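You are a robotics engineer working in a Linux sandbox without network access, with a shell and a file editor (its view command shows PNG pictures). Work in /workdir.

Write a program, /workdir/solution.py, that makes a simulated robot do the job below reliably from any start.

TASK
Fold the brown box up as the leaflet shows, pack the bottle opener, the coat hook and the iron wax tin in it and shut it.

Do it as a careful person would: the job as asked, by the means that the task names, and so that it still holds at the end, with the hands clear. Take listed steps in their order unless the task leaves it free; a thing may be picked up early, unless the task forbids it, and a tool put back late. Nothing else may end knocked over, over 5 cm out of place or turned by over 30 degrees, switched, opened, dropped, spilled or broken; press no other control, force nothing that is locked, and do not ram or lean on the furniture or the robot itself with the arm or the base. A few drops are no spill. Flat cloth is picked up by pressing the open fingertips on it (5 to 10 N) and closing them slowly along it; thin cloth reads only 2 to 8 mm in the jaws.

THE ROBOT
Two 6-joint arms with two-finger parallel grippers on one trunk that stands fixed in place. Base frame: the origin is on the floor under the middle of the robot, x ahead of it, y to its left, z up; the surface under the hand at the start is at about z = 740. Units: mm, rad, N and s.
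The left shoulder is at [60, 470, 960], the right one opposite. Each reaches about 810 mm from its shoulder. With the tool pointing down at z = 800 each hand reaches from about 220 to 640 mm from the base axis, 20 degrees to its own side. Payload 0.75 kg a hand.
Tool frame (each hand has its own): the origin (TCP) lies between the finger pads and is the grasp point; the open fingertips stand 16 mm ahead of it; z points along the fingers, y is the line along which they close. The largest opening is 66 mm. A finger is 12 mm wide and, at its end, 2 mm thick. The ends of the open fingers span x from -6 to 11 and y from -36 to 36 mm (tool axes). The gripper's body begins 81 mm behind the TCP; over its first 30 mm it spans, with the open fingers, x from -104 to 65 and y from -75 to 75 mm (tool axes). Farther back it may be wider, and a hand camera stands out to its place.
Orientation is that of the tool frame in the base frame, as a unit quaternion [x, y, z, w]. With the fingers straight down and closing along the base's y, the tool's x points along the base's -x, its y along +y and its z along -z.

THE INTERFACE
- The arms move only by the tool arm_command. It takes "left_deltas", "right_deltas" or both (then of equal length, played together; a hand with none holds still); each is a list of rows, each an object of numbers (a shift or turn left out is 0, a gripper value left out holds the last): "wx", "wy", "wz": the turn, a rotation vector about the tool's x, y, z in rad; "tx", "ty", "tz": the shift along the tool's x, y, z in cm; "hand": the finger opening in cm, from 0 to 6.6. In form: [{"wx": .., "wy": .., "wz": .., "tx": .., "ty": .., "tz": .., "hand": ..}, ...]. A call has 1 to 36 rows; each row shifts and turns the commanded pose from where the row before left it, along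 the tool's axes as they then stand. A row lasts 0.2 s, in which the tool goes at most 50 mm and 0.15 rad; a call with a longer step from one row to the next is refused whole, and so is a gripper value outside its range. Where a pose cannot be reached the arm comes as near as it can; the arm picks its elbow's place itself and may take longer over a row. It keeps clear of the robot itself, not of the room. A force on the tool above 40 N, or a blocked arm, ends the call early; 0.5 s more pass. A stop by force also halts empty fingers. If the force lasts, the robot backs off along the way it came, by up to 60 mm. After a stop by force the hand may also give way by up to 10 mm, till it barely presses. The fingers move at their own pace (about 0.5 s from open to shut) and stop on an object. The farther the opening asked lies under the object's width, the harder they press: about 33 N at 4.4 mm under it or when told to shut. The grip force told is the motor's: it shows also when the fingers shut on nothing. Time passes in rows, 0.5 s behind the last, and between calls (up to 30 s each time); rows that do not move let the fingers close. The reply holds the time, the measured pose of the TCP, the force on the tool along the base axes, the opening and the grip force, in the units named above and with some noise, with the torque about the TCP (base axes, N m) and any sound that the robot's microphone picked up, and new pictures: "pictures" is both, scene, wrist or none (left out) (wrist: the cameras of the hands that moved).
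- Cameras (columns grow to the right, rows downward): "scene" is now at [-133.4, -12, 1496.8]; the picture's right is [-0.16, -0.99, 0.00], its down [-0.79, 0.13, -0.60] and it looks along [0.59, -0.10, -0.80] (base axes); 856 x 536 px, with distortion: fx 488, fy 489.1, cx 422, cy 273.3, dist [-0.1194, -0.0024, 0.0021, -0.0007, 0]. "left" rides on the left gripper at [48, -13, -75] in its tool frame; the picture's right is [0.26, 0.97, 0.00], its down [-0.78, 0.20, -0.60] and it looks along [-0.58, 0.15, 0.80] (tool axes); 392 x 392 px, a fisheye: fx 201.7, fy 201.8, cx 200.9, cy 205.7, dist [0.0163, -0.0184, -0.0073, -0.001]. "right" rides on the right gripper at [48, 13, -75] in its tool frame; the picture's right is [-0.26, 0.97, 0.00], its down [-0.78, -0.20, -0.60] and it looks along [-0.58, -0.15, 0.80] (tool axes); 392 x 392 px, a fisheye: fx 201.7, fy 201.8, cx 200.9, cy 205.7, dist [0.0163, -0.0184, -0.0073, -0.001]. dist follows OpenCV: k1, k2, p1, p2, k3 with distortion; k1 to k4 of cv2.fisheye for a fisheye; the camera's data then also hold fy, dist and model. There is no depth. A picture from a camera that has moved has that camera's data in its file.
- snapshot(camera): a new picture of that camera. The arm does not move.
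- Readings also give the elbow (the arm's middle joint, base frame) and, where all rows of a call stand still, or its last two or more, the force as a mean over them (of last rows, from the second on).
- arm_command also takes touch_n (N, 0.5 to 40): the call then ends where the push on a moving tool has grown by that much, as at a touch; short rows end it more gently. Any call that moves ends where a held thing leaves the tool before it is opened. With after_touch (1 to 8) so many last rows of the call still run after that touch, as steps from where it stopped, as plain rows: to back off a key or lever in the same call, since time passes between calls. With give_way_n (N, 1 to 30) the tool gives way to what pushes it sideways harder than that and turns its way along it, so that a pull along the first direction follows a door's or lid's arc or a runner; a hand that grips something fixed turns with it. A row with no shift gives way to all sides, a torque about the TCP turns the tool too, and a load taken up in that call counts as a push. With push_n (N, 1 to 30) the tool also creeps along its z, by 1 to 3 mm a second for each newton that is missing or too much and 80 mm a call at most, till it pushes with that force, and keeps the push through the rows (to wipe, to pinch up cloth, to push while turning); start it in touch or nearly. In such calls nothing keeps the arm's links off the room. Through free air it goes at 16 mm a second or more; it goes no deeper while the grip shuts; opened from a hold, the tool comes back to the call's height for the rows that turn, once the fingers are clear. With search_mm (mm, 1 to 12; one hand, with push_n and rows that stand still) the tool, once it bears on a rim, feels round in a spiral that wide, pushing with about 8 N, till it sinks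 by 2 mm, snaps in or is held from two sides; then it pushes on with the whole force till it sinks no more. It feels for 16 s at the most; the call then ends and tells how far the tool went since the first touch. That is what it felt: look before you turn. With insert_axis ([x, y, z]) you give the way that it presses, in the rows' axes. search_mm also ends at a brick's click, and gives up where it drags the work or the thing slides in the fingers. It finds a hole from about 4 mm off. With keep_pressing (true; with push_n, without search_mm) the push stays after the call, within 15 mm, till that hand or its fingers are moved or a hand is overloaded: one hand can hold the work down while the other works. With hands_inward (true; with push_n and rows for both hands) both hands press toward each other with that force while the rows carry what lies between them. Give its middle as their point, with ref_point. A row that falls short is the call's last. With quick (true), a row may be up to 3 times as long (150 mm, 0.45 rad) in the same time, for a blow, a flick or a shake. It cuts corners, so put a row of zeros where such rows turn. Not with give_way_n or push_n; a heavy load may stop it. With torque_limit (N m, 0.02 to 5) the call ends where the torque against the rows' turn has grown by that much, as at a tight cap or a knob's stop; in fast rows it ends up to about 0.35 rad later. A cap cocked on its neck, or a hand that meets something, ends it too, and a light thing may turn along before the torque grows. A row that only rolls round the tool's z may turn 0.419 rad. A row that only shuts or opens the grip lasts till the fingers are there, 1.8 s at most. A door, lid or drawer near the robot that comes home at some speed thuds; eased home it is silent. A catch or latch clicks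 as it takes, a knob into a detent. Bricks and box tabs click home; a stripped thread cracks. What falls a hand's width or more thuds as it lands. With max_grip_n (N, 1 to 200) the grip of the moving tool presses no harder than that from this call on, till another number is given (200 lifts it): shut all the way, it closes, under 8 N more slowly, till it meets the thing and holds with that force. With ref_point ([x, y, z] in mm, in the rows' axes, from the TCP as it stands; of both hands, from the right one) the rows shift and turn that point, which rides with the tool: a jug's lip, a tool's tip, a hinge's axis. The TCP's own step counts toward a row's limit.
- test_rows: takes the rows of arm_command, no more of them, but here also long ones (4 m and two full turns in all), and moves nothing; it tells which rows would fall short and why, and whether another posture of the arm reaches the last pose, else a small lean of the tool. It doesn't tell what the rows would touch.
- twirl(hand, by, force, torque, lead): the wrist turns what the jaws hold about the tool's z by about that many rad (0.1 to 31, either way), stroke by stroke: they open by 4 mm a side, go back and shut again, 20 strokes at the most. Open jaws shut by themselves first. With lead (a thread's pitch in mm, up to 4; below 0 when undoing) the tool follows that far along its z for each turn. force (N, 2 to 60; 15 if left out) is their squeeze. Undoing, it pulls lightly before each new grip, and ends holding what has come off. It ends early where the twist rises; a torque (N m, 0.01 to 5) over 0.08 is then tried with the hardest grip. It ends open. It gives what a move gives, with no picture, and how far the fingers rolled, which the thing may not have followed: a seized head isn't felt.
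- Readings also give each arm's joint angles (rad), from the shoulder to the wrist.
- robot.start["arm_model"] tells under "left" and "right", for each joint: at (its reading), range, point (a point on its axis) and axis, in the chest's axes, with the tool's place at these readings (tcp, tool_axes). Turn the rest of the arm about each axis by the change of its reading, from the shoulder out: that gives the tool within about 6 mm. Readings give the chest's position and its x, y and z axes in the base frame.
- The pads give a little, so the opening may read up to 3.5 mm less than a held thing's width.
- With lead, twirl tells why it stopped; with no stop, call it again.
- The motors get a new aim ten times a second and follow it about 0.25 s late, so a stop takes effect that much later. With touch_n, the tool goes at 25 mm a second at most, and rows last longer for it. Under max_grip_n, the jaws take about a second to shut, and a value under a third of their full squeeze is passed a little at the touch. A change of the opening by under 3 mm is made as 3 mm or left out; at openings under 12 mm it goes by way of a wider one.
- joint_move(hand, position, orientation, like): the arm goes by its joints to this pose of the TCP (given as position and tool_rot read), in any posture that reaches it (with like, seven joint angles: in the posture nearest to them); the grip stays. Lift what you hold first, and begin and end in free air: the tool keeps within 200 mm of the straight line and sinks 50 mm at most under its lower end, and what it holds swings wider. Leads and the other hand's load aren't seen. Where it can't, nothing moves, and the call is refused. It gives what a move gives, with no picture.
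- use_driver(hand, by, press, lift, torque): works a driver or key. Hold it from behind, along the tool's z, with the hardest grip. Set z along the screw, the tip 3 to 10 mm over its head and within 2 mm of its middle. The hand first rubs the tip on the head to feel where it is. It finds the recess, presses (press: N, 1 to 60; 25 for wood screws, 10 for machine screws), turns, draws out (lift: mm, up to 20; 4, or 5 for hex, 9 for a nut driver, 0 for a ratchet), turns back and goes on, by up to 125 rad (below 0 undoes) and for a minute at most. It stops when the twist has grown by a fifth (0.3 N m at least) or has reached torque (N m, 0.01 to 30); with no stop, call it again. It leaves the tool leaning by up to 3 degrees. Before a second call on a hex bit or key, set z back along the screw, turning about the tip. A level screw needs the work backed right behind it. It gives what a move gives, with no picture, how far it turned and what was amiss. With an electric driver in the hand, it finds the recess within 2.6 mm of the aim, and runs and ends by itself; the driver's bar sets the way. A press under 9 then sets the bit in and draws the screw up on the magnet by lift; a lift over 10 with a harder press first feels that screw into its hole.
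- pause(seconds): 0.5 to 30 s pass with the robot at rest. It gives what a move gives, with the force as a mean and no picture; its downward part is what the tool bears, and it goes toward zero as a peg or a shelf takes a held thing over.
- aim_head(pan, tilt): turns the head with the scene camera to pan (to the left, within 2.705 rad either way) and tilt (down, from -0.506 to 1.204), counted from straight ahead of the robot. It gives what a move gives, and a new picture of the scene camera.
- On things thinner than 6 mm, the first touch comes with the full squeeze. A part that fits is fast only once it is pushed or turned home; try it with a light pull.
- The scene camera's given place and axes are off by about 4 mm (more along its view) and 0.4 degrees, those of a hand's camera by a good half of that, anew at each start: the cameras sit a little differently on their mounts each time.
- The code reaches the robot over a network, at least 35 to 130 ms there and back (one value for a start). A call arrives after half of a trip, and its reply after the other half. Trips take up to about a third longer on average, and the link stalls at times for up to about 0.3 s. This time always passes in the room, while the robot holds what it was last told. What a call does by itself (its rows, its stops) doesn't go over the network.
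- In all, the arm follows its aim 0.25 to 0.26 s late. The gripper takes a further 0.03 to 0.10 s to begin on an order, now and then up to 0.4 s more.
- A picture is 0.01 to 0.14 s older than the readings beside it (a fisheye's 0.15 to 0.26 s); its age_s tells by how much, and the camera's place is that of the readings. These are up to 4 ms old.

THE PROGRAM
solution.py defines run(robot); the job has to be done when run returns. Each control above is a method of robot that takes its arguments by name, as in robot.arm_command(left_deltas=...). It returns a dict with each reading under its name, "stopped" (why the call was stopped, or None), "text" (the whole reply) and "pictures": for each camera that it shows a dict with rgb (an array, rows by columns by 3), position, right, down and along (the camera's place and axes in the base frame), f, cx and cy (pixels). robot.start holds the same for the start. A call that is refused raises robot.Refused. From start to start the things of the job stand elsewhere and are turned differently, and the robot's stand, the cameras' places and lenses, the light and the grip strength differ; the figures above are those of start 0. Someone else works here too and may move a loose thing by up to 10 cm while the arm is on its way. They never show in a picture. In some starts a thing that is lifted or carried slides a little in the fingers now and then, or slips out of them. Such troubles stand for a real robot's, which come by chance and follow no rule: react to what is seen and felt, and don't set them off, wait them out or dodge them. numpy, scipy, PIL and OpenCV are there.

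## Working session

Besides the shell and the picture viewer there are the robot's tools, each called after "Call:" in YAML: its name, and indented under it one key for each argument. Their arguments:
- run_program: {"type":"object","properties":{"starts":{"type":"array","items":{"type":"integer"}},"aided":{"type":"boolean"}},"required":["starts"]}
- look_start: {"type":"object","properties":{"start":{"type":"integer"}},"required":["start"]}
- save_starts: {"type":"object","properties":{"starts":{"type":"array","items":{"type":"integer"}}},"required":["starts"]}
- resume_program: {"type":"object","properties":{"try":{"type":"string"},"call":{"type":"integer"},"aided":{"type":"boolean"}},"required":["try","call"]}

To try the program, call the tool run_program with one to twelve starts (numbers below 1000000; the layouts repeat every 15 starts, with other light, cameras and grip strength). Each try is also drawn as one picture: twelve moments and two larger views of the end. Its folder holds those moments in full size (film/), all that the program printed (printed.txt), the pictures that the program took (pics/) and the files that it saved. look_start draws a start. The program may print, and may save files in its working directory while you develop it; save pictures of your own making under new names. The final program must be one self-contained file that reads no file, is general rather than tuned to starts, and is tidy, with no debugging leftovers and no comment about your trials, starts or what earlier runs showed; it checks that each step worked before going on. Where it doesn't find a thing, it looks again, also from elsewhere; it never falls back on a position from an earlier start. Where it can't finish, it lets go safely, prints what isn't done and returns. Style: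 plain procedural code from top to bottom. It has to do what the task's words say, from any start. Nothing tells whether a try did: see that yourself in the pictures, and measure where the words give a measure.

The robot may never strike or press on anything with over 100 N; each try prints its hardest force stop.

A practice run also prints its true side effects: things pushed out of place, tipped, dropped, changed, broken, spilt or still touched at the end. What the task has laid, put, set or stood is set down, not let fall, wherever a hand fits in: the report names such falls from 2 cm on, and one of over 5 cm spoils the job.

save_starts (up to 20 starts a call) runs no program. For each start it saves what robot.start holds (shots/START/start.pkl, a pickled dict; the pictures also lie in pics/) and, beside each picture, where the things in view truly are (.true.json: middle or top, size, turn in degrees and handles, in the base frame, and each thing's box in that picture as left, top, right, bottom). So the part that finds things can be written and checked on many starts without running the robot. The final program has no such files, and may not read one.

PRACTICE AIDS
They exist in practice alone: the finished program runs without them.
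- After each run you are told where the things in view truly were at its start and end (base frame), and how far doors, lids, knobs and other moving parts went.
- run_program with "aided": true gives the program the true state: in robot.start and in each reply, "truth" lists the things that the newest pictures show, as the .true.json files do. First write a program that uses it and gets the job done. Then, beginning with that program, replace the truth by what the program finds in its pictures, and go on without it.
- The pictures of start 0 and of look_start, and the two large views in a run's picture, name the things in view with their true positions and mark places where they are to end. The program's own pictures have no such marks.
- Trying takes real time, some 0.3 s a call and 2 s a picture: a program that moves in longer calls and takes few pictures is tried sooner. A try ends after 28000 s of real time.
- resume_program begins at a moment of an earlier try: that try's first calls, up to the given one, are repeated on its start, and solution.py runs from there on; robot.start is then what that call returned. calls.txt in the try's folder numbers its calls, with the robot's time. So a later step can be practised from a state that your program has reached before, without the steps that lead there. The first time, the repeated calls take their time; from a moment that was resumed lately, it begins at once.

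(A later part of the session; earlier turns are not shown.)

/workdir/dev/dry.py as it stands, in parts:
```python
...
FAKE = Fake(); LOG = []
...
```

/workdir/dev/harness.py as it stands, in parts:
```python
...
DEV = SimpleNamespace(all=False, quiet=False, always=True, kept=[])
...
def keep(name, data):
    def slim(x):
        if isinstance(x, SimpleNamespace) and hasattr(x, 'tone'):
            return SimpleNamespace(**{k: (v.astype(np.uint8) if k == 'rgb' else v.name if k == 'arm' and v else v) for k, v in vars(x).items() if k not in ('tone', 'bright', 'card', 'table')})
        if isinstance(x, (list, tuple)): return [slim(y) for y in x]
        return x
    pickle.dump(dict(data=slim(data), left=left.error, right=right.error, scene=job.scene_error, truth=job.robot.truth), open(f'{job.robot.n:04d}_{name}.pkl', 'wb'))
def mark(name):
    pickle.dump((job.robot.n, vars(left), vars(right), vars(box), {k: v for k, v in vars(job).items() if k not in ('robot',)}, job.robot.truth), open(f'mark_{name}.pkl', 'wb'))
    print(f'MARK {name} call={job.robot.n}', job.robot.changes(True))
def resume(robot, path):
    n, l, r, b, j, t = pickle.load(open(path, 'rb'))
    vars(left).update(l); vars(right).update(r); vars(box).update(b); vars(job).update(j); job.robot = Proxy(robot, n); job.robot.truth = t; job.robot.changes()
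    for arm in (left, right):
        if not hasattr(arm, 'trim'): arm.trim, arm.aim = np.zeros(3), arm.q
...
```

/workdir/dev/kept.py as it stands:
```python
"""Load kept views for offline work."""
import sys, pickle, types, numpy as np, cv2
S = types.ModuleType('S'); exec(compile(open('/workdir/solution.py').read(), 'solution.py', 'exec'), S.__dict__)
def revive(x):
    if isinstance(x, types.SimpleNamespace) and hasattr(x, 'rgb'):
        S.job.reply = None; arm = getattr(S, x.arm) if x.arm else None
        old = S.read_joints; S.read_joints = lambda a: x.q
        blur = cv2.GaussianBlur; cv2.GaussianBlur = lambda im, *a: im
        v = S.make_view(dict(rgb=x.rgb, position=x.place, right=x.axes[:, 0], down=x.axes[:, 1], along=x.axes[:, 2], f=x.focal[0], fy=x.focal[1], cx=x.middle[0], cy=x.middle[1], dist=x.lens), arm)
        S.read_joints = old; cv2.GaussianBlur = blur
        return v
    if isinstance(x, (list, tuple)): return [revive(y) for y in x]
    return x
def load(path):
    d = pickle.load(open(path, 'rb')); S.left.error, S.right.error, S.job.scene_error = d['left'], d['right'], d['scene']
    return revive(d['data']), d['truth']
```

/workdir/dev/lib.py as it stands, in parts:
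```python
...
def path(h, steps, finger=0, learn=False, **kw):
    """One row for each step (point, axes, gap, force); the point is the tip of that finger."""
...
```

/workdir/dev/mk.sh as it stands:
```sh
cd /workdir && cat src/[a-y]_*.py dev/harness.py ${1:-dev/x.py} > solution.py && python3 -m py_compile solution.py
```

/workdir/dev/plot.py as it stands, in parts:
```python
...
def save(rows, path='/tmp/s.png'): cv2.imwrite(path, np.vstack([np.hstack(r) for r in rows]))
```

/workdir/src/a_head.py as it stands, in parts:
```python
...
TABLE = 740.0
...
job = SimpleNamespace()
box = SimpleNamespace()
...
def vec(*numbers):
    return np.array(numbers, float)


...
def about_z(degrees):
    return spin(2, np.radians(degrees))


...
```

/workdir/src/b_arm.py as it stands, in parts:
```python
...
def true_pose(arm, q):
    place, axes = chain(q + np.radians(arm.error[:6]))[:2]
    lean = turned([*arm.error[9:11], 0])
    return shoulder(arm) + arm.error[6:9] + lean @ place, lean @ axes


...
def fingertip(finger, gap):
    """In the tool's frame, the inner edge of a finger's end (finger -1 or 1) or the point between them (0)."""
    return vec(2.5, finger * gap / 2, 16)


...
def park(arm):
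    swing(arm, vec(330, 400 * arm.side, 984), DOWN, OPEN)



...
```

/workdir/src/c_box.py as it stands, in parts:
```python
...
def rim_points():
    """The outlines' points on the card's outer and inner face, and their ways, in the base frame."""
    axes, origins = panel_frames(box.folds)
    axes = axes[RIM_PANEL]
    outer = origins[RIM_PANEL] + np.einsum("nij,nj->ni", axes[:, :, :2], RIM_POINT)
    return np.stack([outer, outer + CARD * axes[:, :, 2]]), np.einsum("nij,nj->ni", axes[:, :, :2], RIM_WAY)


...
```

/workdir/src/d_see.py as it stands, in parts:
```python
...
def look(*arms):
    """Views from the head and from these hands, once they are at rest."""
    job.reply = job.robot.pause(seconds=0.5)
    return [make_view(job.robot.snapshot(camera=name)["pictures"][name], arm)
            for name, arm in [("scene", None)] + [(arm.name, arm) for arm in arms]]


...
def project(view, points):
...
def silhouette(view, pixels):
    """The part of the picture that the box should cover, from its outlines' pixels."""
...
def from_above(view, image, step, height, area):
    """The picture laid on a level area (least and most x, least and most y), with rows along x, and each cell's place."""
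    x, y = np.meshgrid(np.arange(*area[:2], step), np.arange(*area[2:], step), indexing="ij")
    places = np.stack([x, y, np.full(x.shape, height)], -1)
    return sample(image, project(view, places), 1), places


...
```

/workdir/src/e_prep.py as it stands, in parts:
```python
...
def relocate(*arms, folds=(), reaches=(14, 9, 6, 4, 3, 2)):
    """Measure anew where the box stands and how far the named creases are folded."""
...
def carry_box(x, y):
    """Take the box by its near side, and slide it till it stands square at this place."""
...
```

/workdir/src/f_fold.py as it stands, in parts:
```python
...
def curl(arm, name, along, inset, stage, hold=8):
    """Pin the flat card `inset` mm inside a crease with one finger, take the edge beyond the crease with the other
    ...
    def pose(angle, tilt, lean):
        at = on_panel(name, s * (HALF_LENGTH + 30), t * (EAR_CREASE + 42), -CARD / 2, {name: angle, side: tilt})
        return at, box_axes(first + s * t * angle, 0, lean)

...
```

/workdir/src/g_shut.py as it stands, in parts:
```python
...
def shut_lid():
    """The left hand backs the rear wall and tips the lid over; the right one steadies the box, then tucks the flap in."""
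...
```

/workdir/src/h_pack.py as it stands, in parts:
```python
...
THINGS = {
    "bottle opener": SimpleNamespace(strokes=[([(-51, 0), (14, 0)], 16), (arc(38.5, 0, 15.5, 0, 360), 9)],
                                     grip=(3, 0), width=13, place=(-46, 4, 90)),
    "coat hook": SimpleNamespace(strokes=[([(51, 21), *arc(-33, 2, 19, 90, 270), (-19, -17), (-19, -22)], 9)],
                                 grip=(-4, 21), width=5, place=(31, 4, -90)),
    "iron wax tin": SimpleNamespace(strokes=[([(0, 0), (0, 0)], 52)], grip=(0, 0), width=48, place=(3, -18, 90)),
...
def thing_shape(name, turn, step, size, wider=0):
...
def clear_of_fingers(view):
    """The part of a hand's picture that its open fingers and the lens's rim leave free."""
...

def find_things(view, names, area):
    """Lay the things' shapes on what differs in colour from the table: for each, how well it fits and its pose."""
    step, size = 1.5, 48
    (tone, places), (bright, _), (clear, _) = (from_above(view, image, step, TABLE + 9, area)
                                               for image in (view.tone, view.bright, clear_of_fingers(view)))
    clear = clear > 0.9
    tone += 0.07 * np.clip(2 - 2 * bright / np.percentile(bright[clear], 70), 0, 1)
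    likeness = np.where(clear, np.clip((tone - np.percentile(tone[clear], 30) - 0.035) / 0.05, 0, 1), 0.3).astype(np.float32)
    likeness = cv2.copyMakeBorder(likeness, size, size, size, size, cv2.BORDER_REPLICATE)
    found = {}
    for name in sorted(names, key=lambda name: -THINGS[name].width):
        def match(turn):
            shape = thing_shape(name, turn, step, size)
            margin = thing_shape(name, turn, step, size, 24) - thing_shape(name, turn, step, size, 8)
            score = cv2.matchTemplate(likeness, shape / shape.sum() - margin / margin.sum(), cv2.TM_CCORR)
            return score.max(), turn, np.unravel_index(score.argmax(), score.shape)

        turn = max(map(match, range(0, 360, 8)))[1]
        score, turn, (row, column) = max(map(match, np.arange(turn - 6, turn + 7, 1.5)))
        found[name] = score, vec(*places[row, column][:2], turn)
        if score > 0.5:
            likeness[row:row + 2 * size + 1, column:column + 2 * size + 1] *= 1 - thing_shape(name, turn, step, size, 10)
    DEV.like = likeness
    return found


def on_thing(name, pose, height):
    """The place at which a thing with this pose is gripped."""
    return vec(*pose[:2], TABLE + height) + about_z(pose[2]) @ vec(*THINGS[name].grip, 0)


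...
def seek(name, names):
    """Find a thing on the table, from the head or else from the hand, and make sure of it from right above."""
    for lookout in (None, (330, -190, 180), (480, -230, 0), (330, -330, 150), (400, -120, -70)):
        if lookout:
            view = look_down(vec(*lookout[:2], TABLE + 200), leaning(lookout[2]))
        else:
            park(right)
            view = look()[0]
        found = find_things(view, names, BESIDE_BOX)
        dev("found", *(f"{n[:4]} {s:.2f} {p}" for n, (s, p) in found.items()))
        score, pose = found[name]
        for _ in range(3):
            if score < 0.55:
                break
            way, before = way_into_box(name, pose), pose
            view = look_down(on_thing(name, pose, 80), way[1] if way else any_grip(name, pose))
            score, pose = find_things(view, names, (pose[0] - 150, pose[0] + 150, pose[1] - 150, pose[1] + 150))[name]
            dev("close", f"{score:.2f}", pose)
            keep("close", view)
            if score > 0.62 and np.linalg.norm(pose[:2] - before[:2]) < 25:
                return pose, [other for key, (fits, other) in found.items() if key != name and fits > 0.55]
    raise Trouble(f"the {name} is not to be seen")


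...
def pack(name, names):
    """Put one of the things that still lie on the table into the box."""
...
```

View /tmp/m.png

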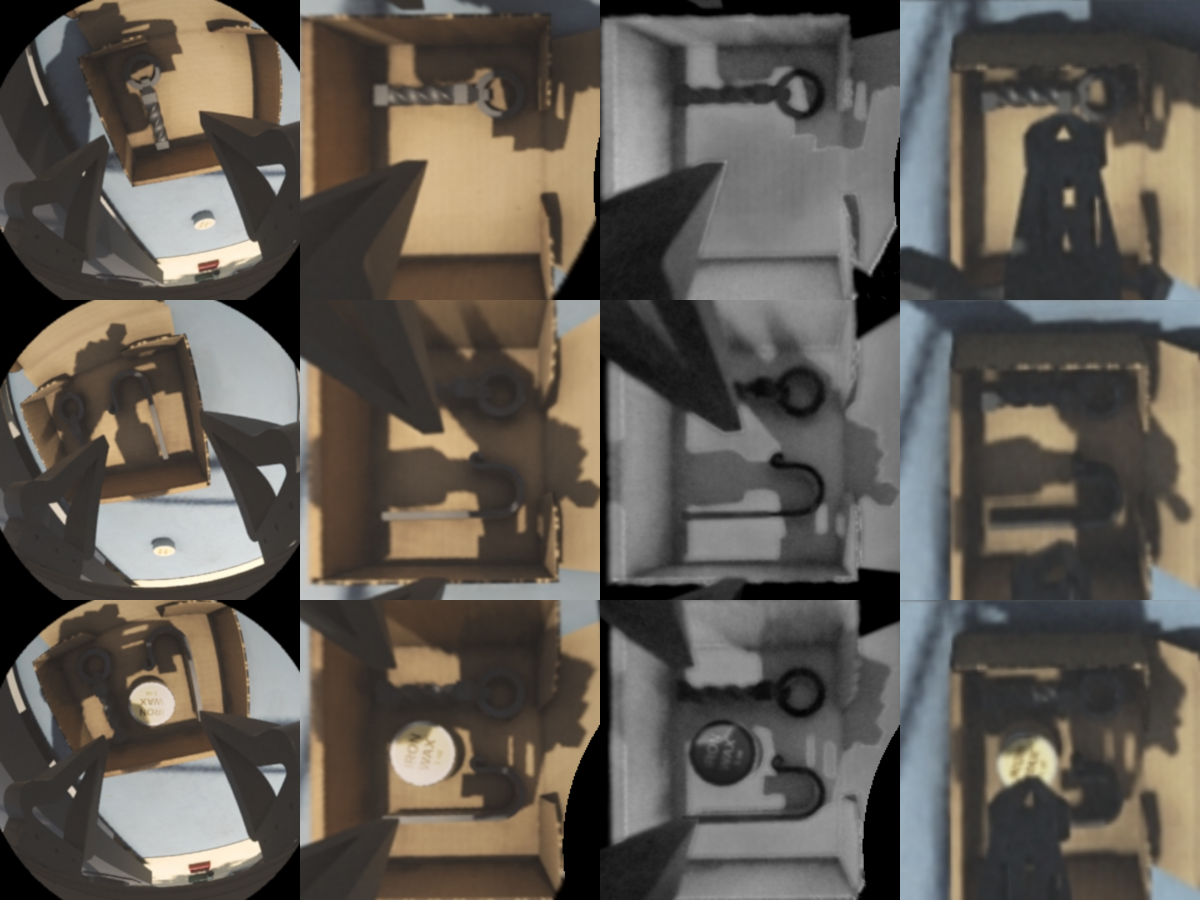

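```bash
cd /workdir && python3 - <<'EOF'
s=open('src/h_pack.py').read()
i=s.index('def find_things'); j=s.index('def on_thing')
s=s[:i]+'''def find_things(view, names, area, on_card=False):
    """Lay the things' shapes on what differs in colour from the table or the card: for each, how well it fits and its pose."""
    step, size = 1.5, 48
    clear = clear_of_fingers(view) & (on_card or silhouette(view, project(view, rim_points()[0])) == 0)
    (tone, places), (bright, _), (clear, _) = (from_above(view, image, step, TABLE + 9, area) for image in (view.tone, view.bright, clear))
    clear = clear > 0.9
    if on_card:
        likeness = (0.68 - tone / np.percentile(tone[clear], 60)) / 0.2
    else:
        tone += 0.07 * np.clip(2 - 2 * bright / np.percentile(bright[clear], 70), 0, 1)
        likeness = (tone - np.percentile(tone[clear], 30) - 0.035) / 0.05
    likeness = np.where(clear, np.clip(likeness, 0, 1), 0.3).astype(np.float32)
    likeness = cv2.copyMakeBorder(likeness, size, size, size, size, cv2.BORDER_REPLICATE)
    found = {}
    for name in sorted(names, key=lambda name: -THINGS[name].width):
        def match(turn):
            shape = thing_shape(name, turn, step, size)
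            margin = thing_shape(name, turn, step, size, 24) - thing_shape(name, turn, step, size, 8)
            score = cv2.matchTemplate(likeness, shape / shape.sum() - margin / margin.sum(), cv2.TM_CCORR)
            return score.max(), turn, np.unravel_index(score.argmax(), score.shape)

        turn = max(map(match, range(0, 360, 8)))[1]
        score, turn, (row, column) = max(map(match, np.arange(turn - 6, turn + 7, 1.5)))
        found[name] = score, vec(*places[row, column][:2], turn)
        if score > 0.65:
            likeness[row:row + 2 * size + 1, column:column + 2 * size + 1] *= 1 - thing_shape(name, turn, step, size, 10)
    DEV.like = likeness
    return found


def around(place, by):
    return place[0] - by, place[0] + by, place[1] - by, place[1] + by


'''+s[j:]
s=s.replace('score, pose = find_things(view, names, (pose[0] - 150, pose[0] + 150, pose[1] - 150, pose[1] + 150))[name]','score, pose = find_things(view, [name], around(pose, 150))[name]')
open('src/h_pack.py','w').write(s)
EOF
sh dev/mk.sh; cat > /tmp/t.py <<'EOF'
import sys,glob,pickle; sys.path.insert(0,'dev')
from kept import *
vars(S.box).update(pickle.load(open('runs/054_start0/mark_packed.pkl','rb'))[3])
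for f in sorted(glob.glob('runs/054_start0/*packed.pkl')):
    if 'mark' in f: continue
    (v,sc),t=load(f)
    print({k[:4]:(round(float(s),2),p) for n in S.THINGS for k,(s,p) in S.find_things(v,[n],S.around(S.box.pose,95),True).items()},[(t[n]['centre'],t[n]['yaw']) for n in S.THINGS])
for f in sorted(glob.glob('runs/054_start0/*close.pkl')):
    v,t=load(f); p,a=S.true_pose(S.right,v.q); c=p+a@S.fingertip(0,0)
    print({k[:4]:(round(float(s),2),p) for n in S.THINGS for k,(s,p) in S.find_things(v,[n],S.around(c,150)).items()})
EOF
python3 /tmp/t.py
```

```text
{'bott': (0.5, array([296.9,  45.3,  89.5])), 'coat': (0.59, array([277.4,  27.3, 272. ])), 'iron': (0.38, array([284.9, -17.7, 358. ]))} [([294.0, 43.0, 751.0], 90.0), ([492.0, -203.0, 749.0], 150.0), ([345.0, -226.0, 749.0], 75.0)]
{'bott': (0.55, array([295.4,  43.8,  88. ])), 'coat': (0.54, array([371.9,  42.3, 267.5])), 'iron': (0.7, array([296.9,  72.3, 358. ]))} [([294.0, 43.0, 751.0], 90.0), ([369.0, 46.0, 752.0], -89.0), ([345.0, -226.0, 749.0], 75.0)]
{'bott': (0.62, array([299.9,  40.8,  94.5])), 'coat': (0.53, array([373.4,  43.8, 272. ])), 'iron': (0.45, array([373.4,  76.8, 358. ]))} [([294.0, 43.0, 751.0], 90.0), ([369.0, 46.0, 752.0], -89.0), ([342.0, 23.0, 752.0], 166.0)]
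{'bott': (0.9, array([ 267.2, -197.9,   94.5])), 'coat': (0.51, array([ 246.2, -214.4,  277. ])), 'iron': (0.51, array([ 264.2, -166.4,  358. ]))}
{'bott': (0.9, array([ 266.5, -198.4,   96. ])), 'coat': (0.5, array([ 247. , -217.9,  275.5])), 'iron': (0.51, array([ 265. , -166.9,  358. ]))}
{'bott': (0.9, array([ 267. , -199. ,   94.5])), 'coat': (0.52, array([ 246. , -212.5,  277. ])), 'iron': (0.54, array([ 264. , -167.5,  358. ]))}
{'bott': (0.89, array([ 266.7, -198.5,   96. ])), 'coat': (0.51, array([ 247.2, -219.5,  275.5])), 'iron': (0.5, array([ 263.7, -167. ,  358. ]))}
{'bott': (0.43, array([ 484.7, -213.6,  347. ])), 'coat': (0.75, array([ 492.2, -200.1,  150.5])), 'iron': (0.36, array([ 519.2, -216.6,  358. ]))}
{'bott': (0.44, array([ 311.9, -229.7,    8. ])), 'coat': (0.4, array([ 323.9, -201.2,  139. ])), 'iron': (0.94, array([ 346.4, -223.7,  358. ]))}
```

```bash
cd /workdir && cat > /tmp/t.py <<'EOF'
import sys,glob,pickle; sys.path.insert(0,'dev')
from kept import *
vars(S.box).update(pickle.load(open('runs/054_start0/mark_packed.pkl','rb'))[3])
out=[]
for f in sorted(glob.glob('runs/054_start0/*packed.pkl')):
    if 'mark' in f: continue
    (v,sc),t=load(f)
    S.find_things(v,['coat hook'],S.around(S.box.pose,95),True); out.append(cv2.resize(S.DEV.like[40:-40,40:-40]*255,(300,300)))
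    print(np.percentile(S.from_above(v,v.tone,1.5,749,S.around(S.box.pose,95))[0],[2,5,10,20,40,60,80])*100)
cv2.imwrite('/tmp/m.png',np.hstack(out))
EOF
python3 /tmp/t.py
```

```text
[ 4.2  5.1  6.7 10.  15.7 20.1 21.8]
[ 3.2  4.2  5.   8.2 12.6 15.8 21.5]
[ 3.2  4.9  6.   8.6 11.9 17.6 22.8][ WARN:0@0.372] global loadsave.cpp:1063 imwrite_ Unsupported depth image for selected encoder is fallbacked to CV_8U.
```

View /tmp/m.png

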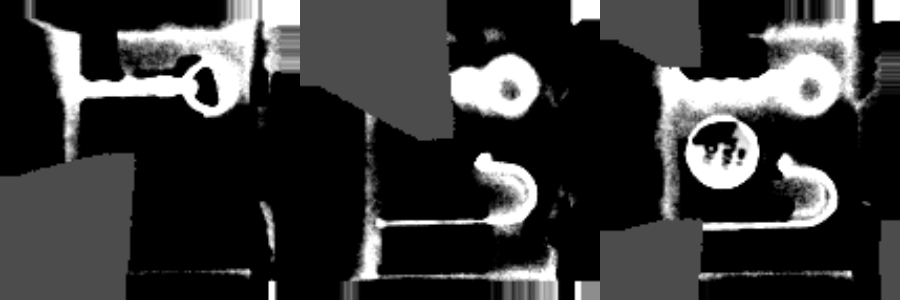

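```bash
cd /workdir && cat > /tmp/t.py <<'EOF'
import sys,glob,pickle; sys.path.insert(0,'dev')
from kept import *
vars(S.box).update(pickle.load(open('runs/054_start0/mark_packed.pkl','rb'))[3])
im=np.full((400,800,3),255,np.uint8); out=[]
for f in sorted(glob.glob('runs/054_start0/*packed.pkl')):
    if 'mark' in f: continue
    (v,sc),t=load(f); A=S.around(S.box.pose,80)
    T,B,C=(S.from_above(v,x,1.5,749,A)[0] for x in (v.tone,v.bright,S.clear_of_fingers(v)))
    for a,b in zip(B[C>.9],T[C>.9]): cv2.circle(im,(int(a*3),int(390-b*1200)),1,(0,0,0),-1)
for b in range(0,256,50): cv2.putText(im,str(b),(b*3,398),0,0.4,(0,0,255))
for t in (0.05,.1,.15,.2,.25,.3): cv2.putText(im,str(t),(0,int(390-t*1200)),0,0.4,(0,0,255))
cv2.imwrite('/tmp/m.png',im)
EOF
python3 /tmp/t.py
```

```text
(no output)
```

View /tmp/m.png

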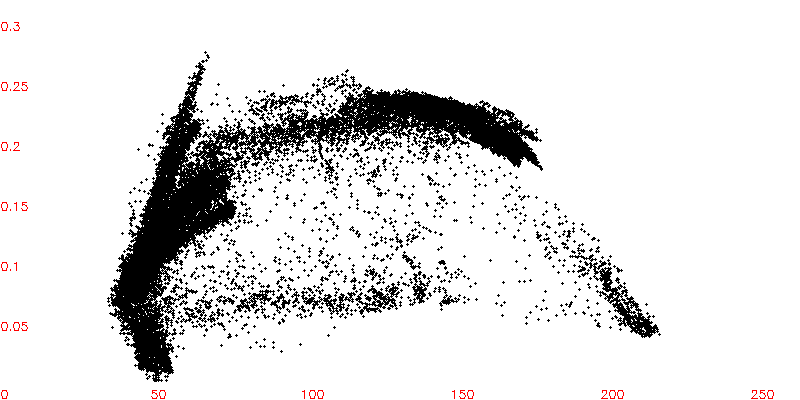

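```bash
cd /workdir && python3 - <<'EOF'
s=open('src/h_pack.py').read()
s=s.replace('''        likeness = (0.68 - tone / np.percentile(tone[clear], 60)) / 0.2
''','''        tone *= (bright + 10) / np.maximum(bright + 6 - np.percentile(bright[clear], 1), 6)
        likeness = (0.7 - tone / np.median(tone[clear])) / 0.25
''')
open('src/h_pack.py','w').write(s)
EOF
sh dev/mk.sh; cat > /tmp/t.py <<'EOF'
import sys,glob,pickle; sys.path.insert(0,'dev')
from kept import *
vars(S.box).update(pickle.load(open('runs/054_start0/mark_packed.pkl','rb'))[3])
out=[]
for f in sorted(glob.glob('runs/054_start0/*packed.pkl')):
    if 'mark' in f: continue
    (v,sc),t=load(f)
    print({k[:4]:(round(float(s),2),p) for n in S.THINGS for k,(s,p) in S.find_things(v,[n],S.around(S.box.pose,85),True).items()})
    S.find_things(v,[],S.around(S.box.pose,85),True); out.append(cv2.resize(S.DEV.like[40:-40,40:-40]*255,(300,300)).astype(np.uint8))
cv2.imwrite('/tmp/m.png',np.hstack(out))
EOF
python3 /tmp/t.py
```

```text
{'bott': (0.57, array([296.4,  41.8,  91. ])), 'coat': (0.48, array([276.9,  23.8, 270.5])), 'iron': (0.28, array([296.4,  71.8, 358. ]))}
{'bott': (0.36, array([290.4,  44.8,  83. ])), 'coat': (0.44, array([371.4,  43.3, 272. ])), 'iron': (0.31, array([294.9,  73.3, 358. ]))}
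{'bott': (0.53, array([296.4,  43.3,  91. ])), 'coat': (0.51, array([312.9,  14.8, 192. ])), 'iron': (0.83, array([344.4,  19.3, 358. ]))}
```

View /tmp/m.png

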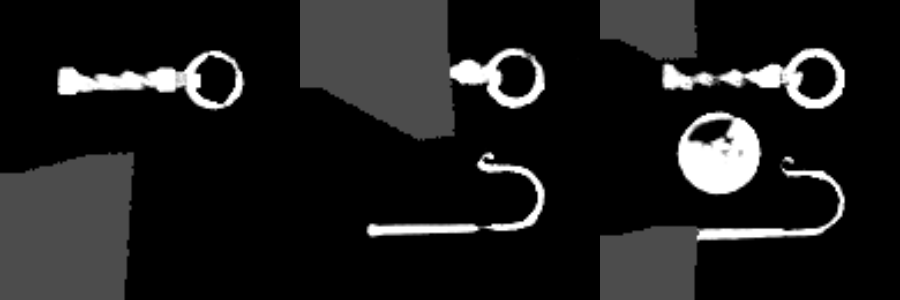

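```bash
cd /workdir && python3 - <<'EOF'
s=open('src/h_pack.py').read()
s=s.replace('''        likeness = (0.7 - tone / np.median(tone[clear])) / 0.25
''','''        likeness = cv2.dilate((0.72 - tone / np.median(tone[clear])) / 0.25, np.ones((3, 3)))
''')
open('src/h_pack.py','w').write(s)
EOF
sh dev/mk.sh; python3 /tmp/t.py
cat > dev/x.py <<'EOF'
def run(robot):
    resume(robot, '/workdir/runs/058_start0/mark_raised.pkl')
    DEV.quiet = True
    carry_box(345, 40); relocate(left); park(left)
    names = list(THINGS)
    while names:
        pack(names[0], names); names.pop(0)
    park(right); relocate(); mark('packed')
    DEV.quiet = False
    shut_lid(); job.robot.pause(seconds=20); keep('shut', look()); mark('shut')
EOF
sh dev/mk.sh
```

```text
{'bott': (0.82, array([297.9,  41.8,  91. ])), 'coat': (0.56, array([276.9,  23.8, 270.5])), 'iron': (0.45, array([296.4,  73.3, 358. ]))}
{'bott': (0.52, array([290.4,  44.8,  81.5])), 'coat': (0.76, array([371.4,  44.8, 272. ])), 'iron': (0.49, array([294.9,  74.8, 358. ]))}
{'bott': (0.78, array([294.9,  43.3,  89.5])), 'coat': (0.67, array([374.4,  46.3, 272. ])), 'iron': (0.93, array([344.4,  19.3, 358. ]))}
```

Call:
resume_program:
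  try: "058_start0"
  call: 720
  aided: true

```text
start 0: the program ran to its end; ended at 1542 s after 131 calls; force stops 1, the hardest at 40 N; side effects: none; picture: runs/059_start0/film.png
truly, at the start (base frame, mm): brown box middle [433.0, 10.0, 741.0], turned -1.0 degrees; bottle opener middle [263.0, -197.0, 748.0], turned 95.0 degrees; brown box inside top [433.0, 11.0, 743.0], turned -1.0 degrees; coat hook middle [492.0, -203.0, 749.0], turned 150.0 degrees; iron wax tin middle [345.0, -226.0, 749.0], turned 75.0 degrees; brown box left side middle [317.0, 11.0, 741.0], turned to 0.0 degrees (shut 90.0, open 0.0); brown box left front ear middle [316.0, -92.0, 741.0], turned to -0.0 degrees (shut 90.0, open 0.0); brown box left back ear middle [318.0, 111.0, 741.0], turned to 0.0 degrees (shut 90.0, open 0.0); brown box front wall middle [432.0, -92.0, 741.0], turned to -0.0 degrees (shut 90.0, open 0.0); brown box back wall middle [434.0, 111.0, 741.0], turned to -0.0 degrees (shut 90.0, open 0.0); brown box wall top middle [431.0, -120.0, 741.0], turned to -0.0 degrees (shut 90.0, open 0.0); brown box inner wall middle [431.0, -147.0, 741.0], turned to -0.0 degrees (shut 90.0, open 0.0); brown box right side middle [549.0, 8.0, 741.0], turned to 0.0 degrees (shut 90.0, open 0.0); brown box left lid wing middle [329.0, 211.0, 741.0], turned to 0.0 degrees (shut 90.0, open 0.0); brown box right front ear middle [548.0, -94.0, 741.0], turned to -0.0 degrees (shut 90.0, open 0.0); brown box lid middle [435.0, 207.0, 741.0], turned to 0.0 degrees (shut 90.0, open 0.0)
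truly, at the end (base frame, mm): brown box middle [341.0, 37.0, 741.0], turned 0.0 degrees; bottle opener middle [294.0, 39.0, 751.0], turned 90.0 degrees; brown box inside top [341.0, 39.0, 743.0], turned 0.0 degrees; coat hook middle [368.0, 43.0, 752.0], turned -90.0 degrees; iron wax tin middle [342.0, 20.0, 752.0], turned 165.0 degrees; brown box back wall middle [341.0, 115.0, 766.0], turned to 87.5 degrees (shut 90.0, open 0.0); brown box left back ear middle [277.0, 110.0, 766.0], turned to 89.4 degrees (shut 90.0, open 0.0); brown box right back ear middle [405.0, 110.0, 766.0], turned to 89.4 degrees (shut 90.0, open 0.0); brown box lid middle [341.0, 44.0, 789.0], turned to 93.7 degrees (shut 90.0, open 0.0); scrap tray middle [377.0, -730.0, 752.0], turned -90.0 degrees; brown box wall top middle [341.0, -37.0, 791.0], turned to 83.1 degrees (shut 90.0, open 0.0); brown box front wall middle [341.0, -40.0, 766.0], turned to 89.5 degrees (shut 90.0, open 0.0); brown box left lid wing middle [254.0, 41.0, 770.0], turned to 90.6 degrees (shut 90.0, open 0.0); brown box left front ear middle [278.0, -36.0, 766.0], turned to 89.6 degrees (shut 90.0, open 0.0); brown box inner wall middle [341.0, -33.0, 767.0], turned to 96.0 degrees (shut 90.0, open 0.0); brown box right lid wing middle [428.0, 41.0, 770.0], turned to 90.2 degrees (shut 90.0, open 0.0)
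truly, parts that move: brown box left side turns from 90 (shut) to 0 (open) degrees: 0 at the start, 0 to 89.8 on the way, 89.7 at the end; brown box left front ear turns from 90 (shut) to 0 (open) degrees: -0 at the start, -0 to 89.6 on the way, 89.6 at the end; brown box left back ear turns from 90 (shut) to 0 (open) degrees: 0 at the start, 0 to 154.2 on the way, 89.4 at the end; brown box front wall turns from 90 (shut) to 0 (open) degrees: -0 at the start, -0 to 89.5 on the way, 89.5 at the end; brown box back wall turns from 90 (shut) to 0 (open) degrees: -0 at the start, -1.2 to 90.6 on the way, 87.5 at the end; brown box wall top turns from 90 (shut) to 0 (open) degrees: -0 at the start, -0 to 83.1 on the way, 83.1 at the end; brown box inner wall turns from 90 (shut) to 0 (open) degrees: -0 at the start, -0 to 97.3 on the way, 96 at the end; brown box right side turns from 90 (shut) to 0 (open) degrees: 0 at the start, 0 to 89.8 on the way, 89.7 at the end
5  358. ] bott 0.83 [ 264.5 -196.5   94.5] coat 0.73 [ 494.  -201.   150.5] 
#736 close 0.89 [ 266. -198.   96.] 
#741 gripped 15.4 
#748 set 15.4 [ 0.4 -1.8 -0.4] 
#759 found iron 0.91 [ 348.5 -226.5  358. ] coat 0.73 [ 494.  -201.   150.5] 
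#762 close 0.75 [ 492.5 -201.   150.5] 
#767 gripped 4.5 
#774 set 4.5 [-1.1 -0.6  0.5] 
#785 found iron 0.91 [ 348.5 -226.5  358. ] box=341,41,0/0/0
#788 close 0.93 [ 347. -225.  358.] 
#793 gripped 47.3 
#800 set 47.3 [-0.3 -1.4 -1.1] 
#811 seen 197 [342.1  41.2   0.3] box=342,41,0/0/0
MARK packed call=811 box=342,41,0/0/0 back=38.3 front=89.5 inner=96.5 nbe=89.8 nfe=89.6 nw=90.7 near=88.9 flap=42.4 fbe=89.1 ffe=89.6 fw=90.5 far=88.8 top=82.5
 816l [-0 209 66] e[-1 -0 1] F2 g66.1/0 back=40.3
 817l [0 149 66] e[1 0 0] F3 g66.1/0 box=342,42,0/0/0 back=58.1 lid=1.2
 818l [0 109 66] e[2 0 -0] F2 g65.8/0 back=77.2 lid=3.0
 819l [-0 89 66] e[1 1 -1] F4 g65.8/0 back=87.8 lid=4.0
 820l [0 67 66] e[1 -1 2] F4 g66.1/0 back=90.5 lid=23.7 fbe=90.1
 821l [-0 63 64] e[1 0 1] F-1 g66.1/0 lid=33.1
 822l [-0 59 62] e[1 0 0] F-3 g65.8/0 lid=43.6
 823l [-0 56 59] e[1 1 -0] F-2 g65.8/0 lid=54.1
 824l [-0 53 55] e[2 0 1] F-2 g65.8/0 lid=62.8
 827l [-0 53 55] e[1 -1 2] F-2 g66.1/0 flap=55.9
 828l [0 53 55] e[1 -1 2] F-2 g66.1/0 flap=65.6
 829l [-0 53 55] e[1 -1 2] F-3 g66.1/0 box=342,41,0/0/0 back=89.6 lid=64.2 flap=81.3
 830l [-0 52 55] e[2 0 2] F-1 g66.1/0 back=87.7 lid=66.5 flap=93.1
 831l [0 51 54] e[2 1 2] F-0 g66.1/0 box=341,40,0/0/0 back=85.8 lid=70.6 flap=105.0 fbe=89.3
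 832l [0 51 52] e[2 -3 3] F4 g66.1/0 box=341,39,0/0/0 back=89.9 lid=68.4 flap=120.6
 833l [-0 50 51] e[2 -4 4] F4 g65.8/0 box=341,38,0/0/0 lid=69.8 flap=125.0 fbe=90.0
 834l [-0 49 50] e[2 -5 4] F4 g65.8/0 box=341,37,0/0/0 lid=72.2 flap=126.3
 835l [-0 48 48] e[2 -5 5] F4 g65.8/0 lid=74.8 flap=124.4
 836l [-0 48 47] e[2 -5 5] F5 g65.5/0 lid=77.5 flap=121.9
 837l [-0 48 47] e[2 -4 4] F5 g65.8/0 lid=79.1 flap=119.5
 840r [0 -52 95] e[-1 -0 1] F0 g50.1/0 back=87.0 lid=83.4 flap=92.4 fbe=89.3
 841r [0 -52 56] e[-4 -2 -7] F6 g49.8/0 back=90.4 nbe=93.5 lid=92.2 flap=88.0 fbe=93.5
 843l [-0 91 139] e[1 0 1] F-3 g66.1/0 far=89.6
 844l [-10 359 244] e[1 -0 -1] F1 g66.1/0 near=89.7
 846r [-4 -55 53] e[-0 0 0] F-3 g50.1/0 back=87.5 lid=93.7 flap=86.1
 848r [-14 -441 244] e[-1 -0 2] F2 g66.1/0 nbe=89.4 fbe=89.4
MARK shut call=851 box=341,37,0/0/0 back=87.5 front=89.5 inner=96.0 nbe=89.4 nfe=89.6 nw=90.6 near=89.7 lid=93.7 flap=86.1 fbe=89.4 ffe=89.6 fw=90.2 far=89.7 top=83.1
```

```bash
cd /workdir; python3 -c "
from PIL import Image
im=Image.open('runs/059_start0/film.png'); print(im.size); w,h=im.size; im.crop((0,int(h*0.58),w,h)).resize((1200,int(1200*h*0.42/w))).save('/tmp/m.png')"
```

```text
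(1280, 1000)
```

View /tmp/m.png

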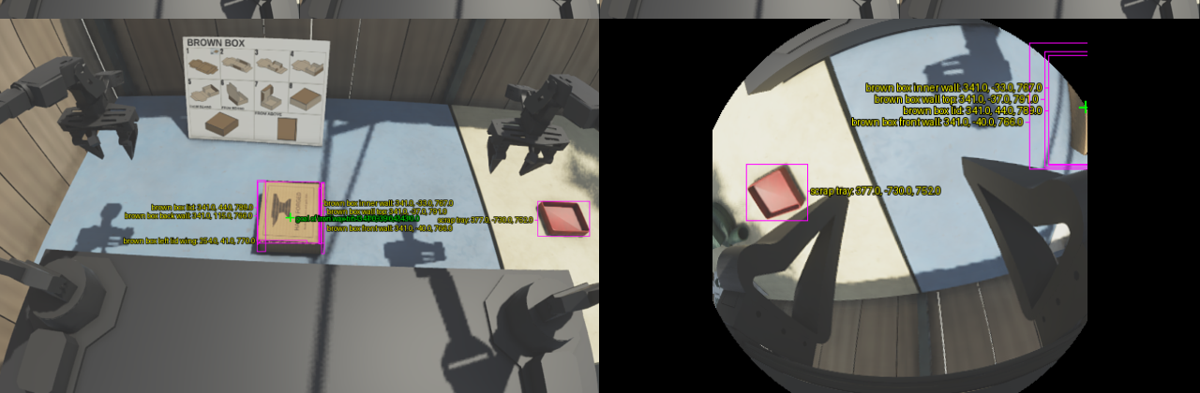

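```bash
cd /workdir && cat > /tmp/t.py <<'EOF'
import sys,glob,pickle,json; sys.path.insert(0,'dev')
from kept import *
for k in range(15):
    T={}
    for f in glob.glob(f'shots/{k}/pics/*.true.json'):
        d=json.load(open(f)); d=d['things'] if isinstance(d,dict) else d
        for t in d: T[t['name']]=t
    row=[]
    for n,th in S.THINGS.items():
        if n not in T: row.append(n[:4]+' ?'); continue
        c,yaw=T[n]['centre'],T[n]['yaw']
        ys=max((S.about_z(yaw)[:2,:2]@np.array(p,float))[1]+w/2 for pts,w in th.strokes for p in pts)+c[1]
        g=S.on_thing(n,np.array([c[0],c[1],yaw]),0)
        row.append(f"{n[:4]} {c[0]:.0f},{c[1]:.0f}/{yaw:.0f} gy{g[1]:.0f} ymax{ys:.0f}")
    print(k,[round(x) for x in T['brown box']['centre'][:2]],' | '.join(row), [ (n,[round(x) for x in t['centre'][:2]]) for n,t in T.items() if 'leaf' in n])
EOF
python3 /tmp/t.py
cat > /tmp/t2.py <<'EOF'
import sys; sys.path.insert(0,'dev')
from dry import *
import io,contextlib
S.resume(FAKE,'/workdir/runs/058_start0/mark_ears.pkl'); S.job.robot=FAKE
base=S.box.folds.copy()
for what in ('flap','near wing','far wing'):
  for x in (345,365,385,405):
    row=[]
    for y in (20,40,60,80,100,130):
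        S.box.folds[:]=base; S.box.pose=S.vec(x,y,0); S.park(S.left); S.park(S.right)
        buf=io.StringIO()
        try:
            with contextlib.redirect_stdout(buf):
                for st in ((0,1) if what=='flap' else (0,1,2,3)):
                    S.curl(S.left,what,0 if what=='flap' else 212,45.8 if st==3 else 22,st)
            row.append('ok' if not buf.getvalue() else 'c:'+buf.getvalue().split('\n')[0].split()[2])
        except S.Trouble as e: row.append('--')
    print(what,x,row)
EOF
python3 /tmp/t2.py
```

```text
0 [433, 10] bott 263,-197/95 gy-194 ymax-139 | coat 492,-203/150 gy-223 ymax-189 | iron 345,-226/75 gy-226 ymax-200 []
1 [424, 103] bott 426,-146/-125 gy-148 ymax-96 | coat 578,-239/-35 gy-220 ymax-195 | iron 378,-281/72 gy-281 ymax-255 []
2 [448, 73] bott 345,-273/-87 gy-276 ymax-214 | coat 528,-336/5 gy-315 ymax-306 | iron 459,-231/28 gy-231 ymax-205 []
3 [419, 82] bott 387,-159/-87 gy-162 ymax-100 | coat 484,-299/-64 gy-286 ymax-245 | iron 283,-265/41 gy-265 ymax-239 []
4 [441, 74] bott 479,-175/7 gy-175 ymax-150 | coat 613,-243/113 gy-255 ymax-200 | iron 413,-295/102 gy-295 ymax-269 []
5 [367, 11] bott 563,-195/-20 gy-196 ymax-170 | coat 404,-214/166 gy-235 ymax-193 | iron 265,-255/66 gy-255 ymax-229 []
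6 [399, 69] bott 433,-167/175 gy-167 ymax-144 | coat 636,-250/56 gy-242 ymax-191 | iron 413,-251/-52 gy-251 ymax-225 []
7 [323, 109] bott 255,-104/165 gy-103 ymax-75 | coat 462,-233/172 gy-254 ymax-209 | iron 338,-226/-113 gy-226 ymax-200 []
8 [441, 164] bott 375,-138/12 gy-137 ymax-110 | coat 643,-240/4 gy-219 ymax-211 | iron 375,-242/-61 gy-242 ymax-216 []
9 [410, 57] bott 505,-202/-104 gy-205 ymax-145 | coat 374,-240/39 gy-226 ymax-187 | iron 659,-203/107 gy-203 ymax-177 []
10 [406, 96] bott 322,-144/157 gy-143 ymax-109 | coat 400,-255/-89 gy-251 ymax-198 | iron 521,-321/31 gy-321 ymax-295 []
11 [424, 92] bott 414,-218/165 gy-217 ymax-189 | coat 531,-126/5 gy-105 ymax-96 | iron 593,-215/67 gy-215 ymax-189 []
12 [431, 54] bott 628,-167/15 gy-166 ymax-138 | coat 582,-328/-23 gy-307 ymax-290 | iron 488,-208/119 gy-208 ymax-182 []
13 [413, 79] bott 403,-243/6 gy-243 ymax-219 | coat 646,-157/73 gy-155 ymax-98 | iron 570,-294/-35 gy-294 ymax-268 []
14 [431, 166] bott 318,-108/-123 gy-111 ymax-57 | coat 366,-299/46 gy-287 ymax-243 | iron 504,-215/140 gy-215 ymax-189 []
flap 345 ['ok', 'ok', 'ok', 'ok', 'ok', 'ok']
flap 365 ['ok', 'ok', 'ok', 'ok', 'ok', 'ok']
flap 385 ['ok', 'ok', 'ok', 'ok', 'ok', 'ok']
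flap 405 ['ok', 'ok', 'ok', 'ok', 'ok', 'ok']
near wing 345 ['c:finger-1~stand=2', 'c:finger-1~stand=2', 'c:finger-1~stand=2', 'c:finger-1~stand=2', 'c:finger-1~stand=2', 'c:finger-1~stand=2']
near wing 365 ['c:rail~stand=15', 'c:rail~stand=15', 'c:rail~stand=15', 'c:rail~stand=15', 'c:rail~stand=15', 'c:rail~stand=15']
near wing 385 ['ok', 'ok', 'ok', 'ok', 'ok', 'ok']
near wing 405 ['ok', 'ok', 'ok', 'ok', 'ok', 'ok']
far wing 345 ['ok', 'ok', 'ok', 'ok', '--', '--']
far wing 365 ['ok', 'ok', 'ok', 'ok', '--', '--']
far wing 385 ['ok', 'ok', 'ok', 'ok', '--', '--']
far wing 405 ['ok', 'ok', 'ok', 'ok', '--', '--']
```

```bash
cd /workdir && sed -n 7,34p runs/058_start0/printed.txt | cut -c1-170; echo; sed -n '/MARK ears/,/MARK held/p' runs/045_start0/printed.txt | cut -c1-150; ls runs/045_start0/*seen.pkl runs/044_start0/*seen.pkl runs/038_start0/*seen.pkl runs/048_start0/*.pkl
```

```text
#511 seen 307 [385.2  32.7   0.4] box=383,32,0/0/0
 516l [0 281 1] e[1 0 -0] F13 g65.5/0 box=383,33,1/0/0
 517l [0 281 1] e[1 0 -1] F13 g66.1/1 box=382,33,0/0/0
 518l [-0 281 2] e[1 0 -1] F18 g66.1/1 box=383,33,0/0/0
#518 level -2.5 0.7241929283477475 
 521l [-0 277 8] e[0 -7 -3] F14 g41.7/0 box=383,33,1/0/0
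#522 held box=383,34,1/0/0
 523l [0 278 23] e[-0 -0 -1] F0 g65.5/0 box=383,31,1/0/0
#527 seen 322 [383.6  31.    0.3] flap:-0.9 
 532l [-0 281 1] e[0 -0 -0] F14 g65.2/0 box=382,32,1/0/0
 533l [0 281 1] e[0 0 -1] F13 g65.8/0 box=382,32,0/0/0
#533 level -3.0 0.26718835047995526 
 536l [0 277 8] e[-0 0 -1] F18 g59.4/7 flap=18.4
 537l [0 276 13] e[-1 -7 -4] F15 g41.7/0 box=383,32,1/1/0 flap=8.2
#538 held box=383,33,1/1/0
 539l [-0 278 23] e[0 -0 -0] F-3 g66.1/0 box=382,28,1/0/0
#543 seen 308 [382.8  28.9   0.1] flap:6.1 
 549l [-0 281 2] e[1 -3 -1] F18 g59.6/7 box=382,29,1/0/0
 550l [-0 275 15] e[0 -2 -2] F21 g55.2/6 flap=44.3
 551l [-0 267 23] e[0 -2 -3] F25 g47.3/3 box=382,28,1/0/0 flap=75.9
 553l [-0 278 24] e[-0 0 0] F-3 g66.1/0 box=382,28,1/1/0 flap=42.2
#557 seen 298 [382.9  27.9   0.5] flap:44.5 
MARK flap call=557 box=382,28,1/1/0 front=89.5 inner=97.0 nbe=90.2 nfe=89.6 near=88.8 flap=42.2 fbe=88.8 ffe=89.6 far=88.8 top=82.0
#564 level -2.5 0.6042382990887063 
#570 held box=380,27,1/0/0 nw=10.9
#575 seen 485 [385.3  27.5   0.4] near wing:8.7 box=383,26,1/0/0
#584 held nw=79.5
#589 seen 459 [386.8  26.8   0.1] near wing:44.4 box=385,26,1/0/0 nw=44.3

MARK ears call=290 box=362,161,1/-1/0 nbe=68.3 nfe=66.3 near=85.8 fbe=67.2 ffe=64.7 far=84.7
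 295l [5 -151 1] e[1 -1 1] F21 g64.7/0 box=362,160,1/-1/0
 296l [5 -151 1] e[1 -1 0] F12 g65.0/0 box=361,160,0/-1/0
#297 level -2.5 0.49314407700865104 
 299l [5 -151 2] e[1 2 0] F12 g59.4/8 box=362,160,1/-1/0
 300l [5 -147 8] e[-0 1 -1] F10 g58.8/6 box=364,162,0/-2/0 inner=7.0 top=7.6
 301l [5 -145 13] e[-1 3 -1] F10 g57.1/6 box=365,165,0/-3/0 inner=12.5 top=13.0
 302l [5 -142 17] e[-1 3 -1] F11 g54.3/6 box=366,166,0/-3/0 inner=14.4 top=21.3
 303l [5 -137 22] e[-1 -0 -1] F21 g50.1/6 box=368,168,0/-4/0 inner=15.7 top=31.1
 305l [5 -148 23] e[-1 -1 0] F1 g66.1/0 box=366,170,1/-4/0 inner=1.2 top=11.4
#310 seen 335 [368.1 167.9  -3.4] 
 314l [5 -150 2] e[1 0 -0] F24 g66.1/0 box=366,170,0/-4/0
 317l [5 -147 16] e[0 5 -2] F9 g55.7/6 box=369,173,1/-5/0 inner=11.6 top=26.2
 318l [5 -137 23] e[0 0 -1] F20 g50.1/7 box=371,176,1/-6/0 inner=16.9 top=41.9
 320l [5 -148 24] e[-0 -1 -0] F2 g65.8/0 box=370,179,1/-6/0 inner=3.8 top=19.8
#325 seen 346 [371.7 177.4  -5.8] 
 329l [5 -149 2] e[-0 1 -0] F23 g65.5/0 box=370,179,0/-6/0
 331l [5 -149 2] e[-0 0 -0] F23 g64.1/5 box=370,178,1/-6/0
 332l [5 -145 16] e[-2 5 -3] F8 g51.5/4 box=373,184,1/-7/0 inner=10.9 top=31.9
 333l [5 -134 22] e[-1 -1 -1] F21 g46.8/7 box=374,187,0/-8/0 inner=18.8 top=45.9
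 335l [5 -146 24] e[0 -0 0] F1 g66.1/0 box=374,190,1/-8/0 inner=6.2 top=23.1
#340 seen 358 [375.6 187.8  -7.6] 
 344l [5 -147 2] e[-0 -0 -0] F22 g65.5/0 box=374,190,0/-8/0
 346l [5 -147 2] e[0 1 -0] F22 g61.6/6 box=374,189,0/-8/0
 347l [5 -143 14] e[-1 4 -2] F9 g49.3/4 box=376,193,0/-9/0 inner=13.9 top=37.8
 348l [5 -132 20] e[-2 -2 -1] F20 g43.7/8 box=378,196,0/-10/0 inner=21.1 top=51.5
 349l [5 -127 15] e[-1 -7 4] F23 g43.4/9 box=378,197,1/-10/0
#350 held box=378,197,0/-10/0
 351l [5 -145 23] e[-0 -1 0] F1 g66.1/0 box=378,201,1/-10/0 inner=8.9 top=27.3
#356 seen 357 [379.7 199.2  -9.4] 
 360l [5 -144 2] e[0 1 -0] F20 g65.8/0 box=378,201,0/-10/0
 362l [5 -144 2] e[0 1 -0] F21 g64.1/4 box=378,200,1/-10/0
 363l [5 -141 15] e[-2 7 -3] F6 g45.9/4 box=379,207,1/-10/0 inner=15.6 nbe=67.6 fbe=66.5 top=41.7
 364l [5 -128 19] e[-2 -0 -1] F21 g40.3/5 box=381,213,0/-11/0 inner=24.4 top=52.7
 365l [5 -123 14] e[-1 -5 4] F24 g40.0/10 box=381,213,1/-11/0 inner=25.1
#366 held box=381,213,0/-11/0
 367l [5 -142 23] e[-1 -1 -0] F1 g65.8/0 box=381,216,1/-11/0 inner=11.5 ffe=64.0 top=28.4
#372 seen 345 [383.2 214.1 -10.7] 
 376l [5 -143 2] e[-0 -0 -0] F22 g66.1/1 box=381,216,0/-11/0
 378l [5 -143 2] e[0 2 -0] F23 g60.8/4 box=382,215,1/-11/0
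 379l [5 -138 14] e[-1 8 -4] F10 g42.0/0 box=382,215,0/-11/0 inner=22.4 nfe=65.6 top=55.2
 380l [5 -125 17] e[-2 -0 -0] F23 g40.0/0 box=382,215,1/-11/0 top=74.6
 381l [5 -121 14] e[-1 -0 -0] F24 g28.6/0 inner=24.8 top=86.9
 382l [5 -117 10] e[-1 -0 0] F23 g18.2/0 ffe=64.7 top=98.1
 383 stop [-0.2, -0.3, 4.6] [371.1, 106.5, 765.9] [325.1, -400.4, 1001.5]
 383l [5 -113 6] e[-1 -2 2] F5 g12.6/2 inner=13.5 nfe=76.0 near=85.0 ffe=76.4 top=117.4 stopped in row 2 (left hand): the held thing left the tool; th
 386l [5 -113 6] e[-1 -2 1] F25 g8.7/1 box=382,216,0/-11/0 inner=10.1 nfe=84.4 ffe=84.4 top=132.5
 388l [5 -140 23] e[1 -2 -0] F0 g66.1/0 box=383,218,1/-11/0 inner=12.3 nfe=66.3 near=84.2 ffe=64.7 far=83.5 top=77.6
#393 seen 396 [384.3 217.9 -10.8] 
MARK inner call=393 box=383,218,1/-11/0 inner=12.3 nbe=67.5 nfe=66.3 near=84.2 fbe=66.4 ffe=64.7 far=83.5 top=77.6
 397l [5 -101 2] e[1 -0 -0] F21 g65.8/0 box=383,218,0/-11/0
 398l [5 -101 1] e[0 -1 0] F22 g65.0/0 box=382,218,1/-11/0
 399l [5 -101 1] e[-0 -1 -0] F12 g66.1/0 box=382,218,0/-11/0
#400 level -2.5 0.7205987213941398 
 402l [5 -101 2] e[-0 2 0] F10 g58.5/7 top=87.4
 403l [5 -96 8] e[-1 1 -1] F10 g57.7/9 box=384,219,0/-12/0 front=13.5 top=89.0
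 404l [5 -95 13] e[-1 2 -1] F13 g56.8/6 box=386,221,0/-14/0 front=24.1 nfe=67.1 near=81.9 ffe=65.6 far=81.2
 405l [5 -92 17] e[-1 2 -1] F19 g54.9/9 box=387,221,0/-14/0 front=34.6 nfe=69.5 near=78.1 ffe=68.9 far=77.6
 406l [5 -87 22] e[-0 1 -1] F26 g52.9/7 front=49.4 inner=10.0 nfe=78.3 near=77.2 ffe=78.3 top=86.3
 408l [5 -98 23] e[-1 0 -4] F-0 g66.1/0 box=387,224,1/-14/0 front=24.1 inner=10.8 nfe=66.3 ffe=64.7 top=78.0
#413 seen 315 [389.  223.8 -13.8] 
MARK lifted call=413 box=387,224,1/-14/0 front=24.1 inner=10.8 nbe=67.5 nfe=66.3 near=77.2 fbe=66.4 ffe=64.7 far=77.2 top=78.0
 416l [-93 0 27] e[-0 -0 -1] F1 g2.5/17 box=386,223,0/-14/0 front=13.6 nfe=67.5 near=86.8
 417l [-92 0 28] e[-0 1 -0] F2 g2.2/16 box=366,101,1/0/0 front=12.4
 418l [-91 0 28] e[-0 0 -0] F1 g24.1/0 box=366,101,0/0/0 front=18.1 near=85.0
#422 seen 340 [367.8  97.9   0.2] 
MARK held call=425 box=366,101,0/0/0 front=18.1 inner=10.8 nbe=67.5 nfe=67.8 near=85.0 fbe=66.4 ffe=64.6 far=77.2 top=77.8
runs/038_start0/0361_seen.pkl
runs/038_start0/0379_seen.pkl
runs/038_start0/0393_seen.pkl
runs/038_start0/0408_seen.pkl
runs/038_start0/0425_seen.pkl
runs/038_start0/0434_seen.pkl
runs/044_start0/0444_seen.pkl
runs/044_start0/0463_seen.pkl
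runs/044_start0/0472_seen.pkl
runs/045_start0/0102_seen.pkl
runs/045_start0/0121_seen.pkl
runs/045_start0/0135_seen.pkl
runs/045_start0/0152_seen.pkl
runs/045_start0/0169_seen.pkl
runs/045_start0/0178_seen.pkl
runs/045_start0/0197_seen.pkl
runs/045_start0/0211_seen.pkl
runs/045_start0/0229_seen.pkl
runs/045_start0/0238_seen.pkl
runs/045_start0/0290_seen.pkl
runs/045_start0/0310_seen.pkl
runs/045_start0/0325_seen.pkl
runs/045_start0/0340_seen.pkl
runs/045_start0/0356_seen.pkl
runs/045_start0/0372_seen.pkl
runs/045_start0/0393_seen.pkl
runs/045_start0/0413_seen.pkl
runs/045_start0/0422_seen.pkl
runs/048_start0/mark_front.pkl
```

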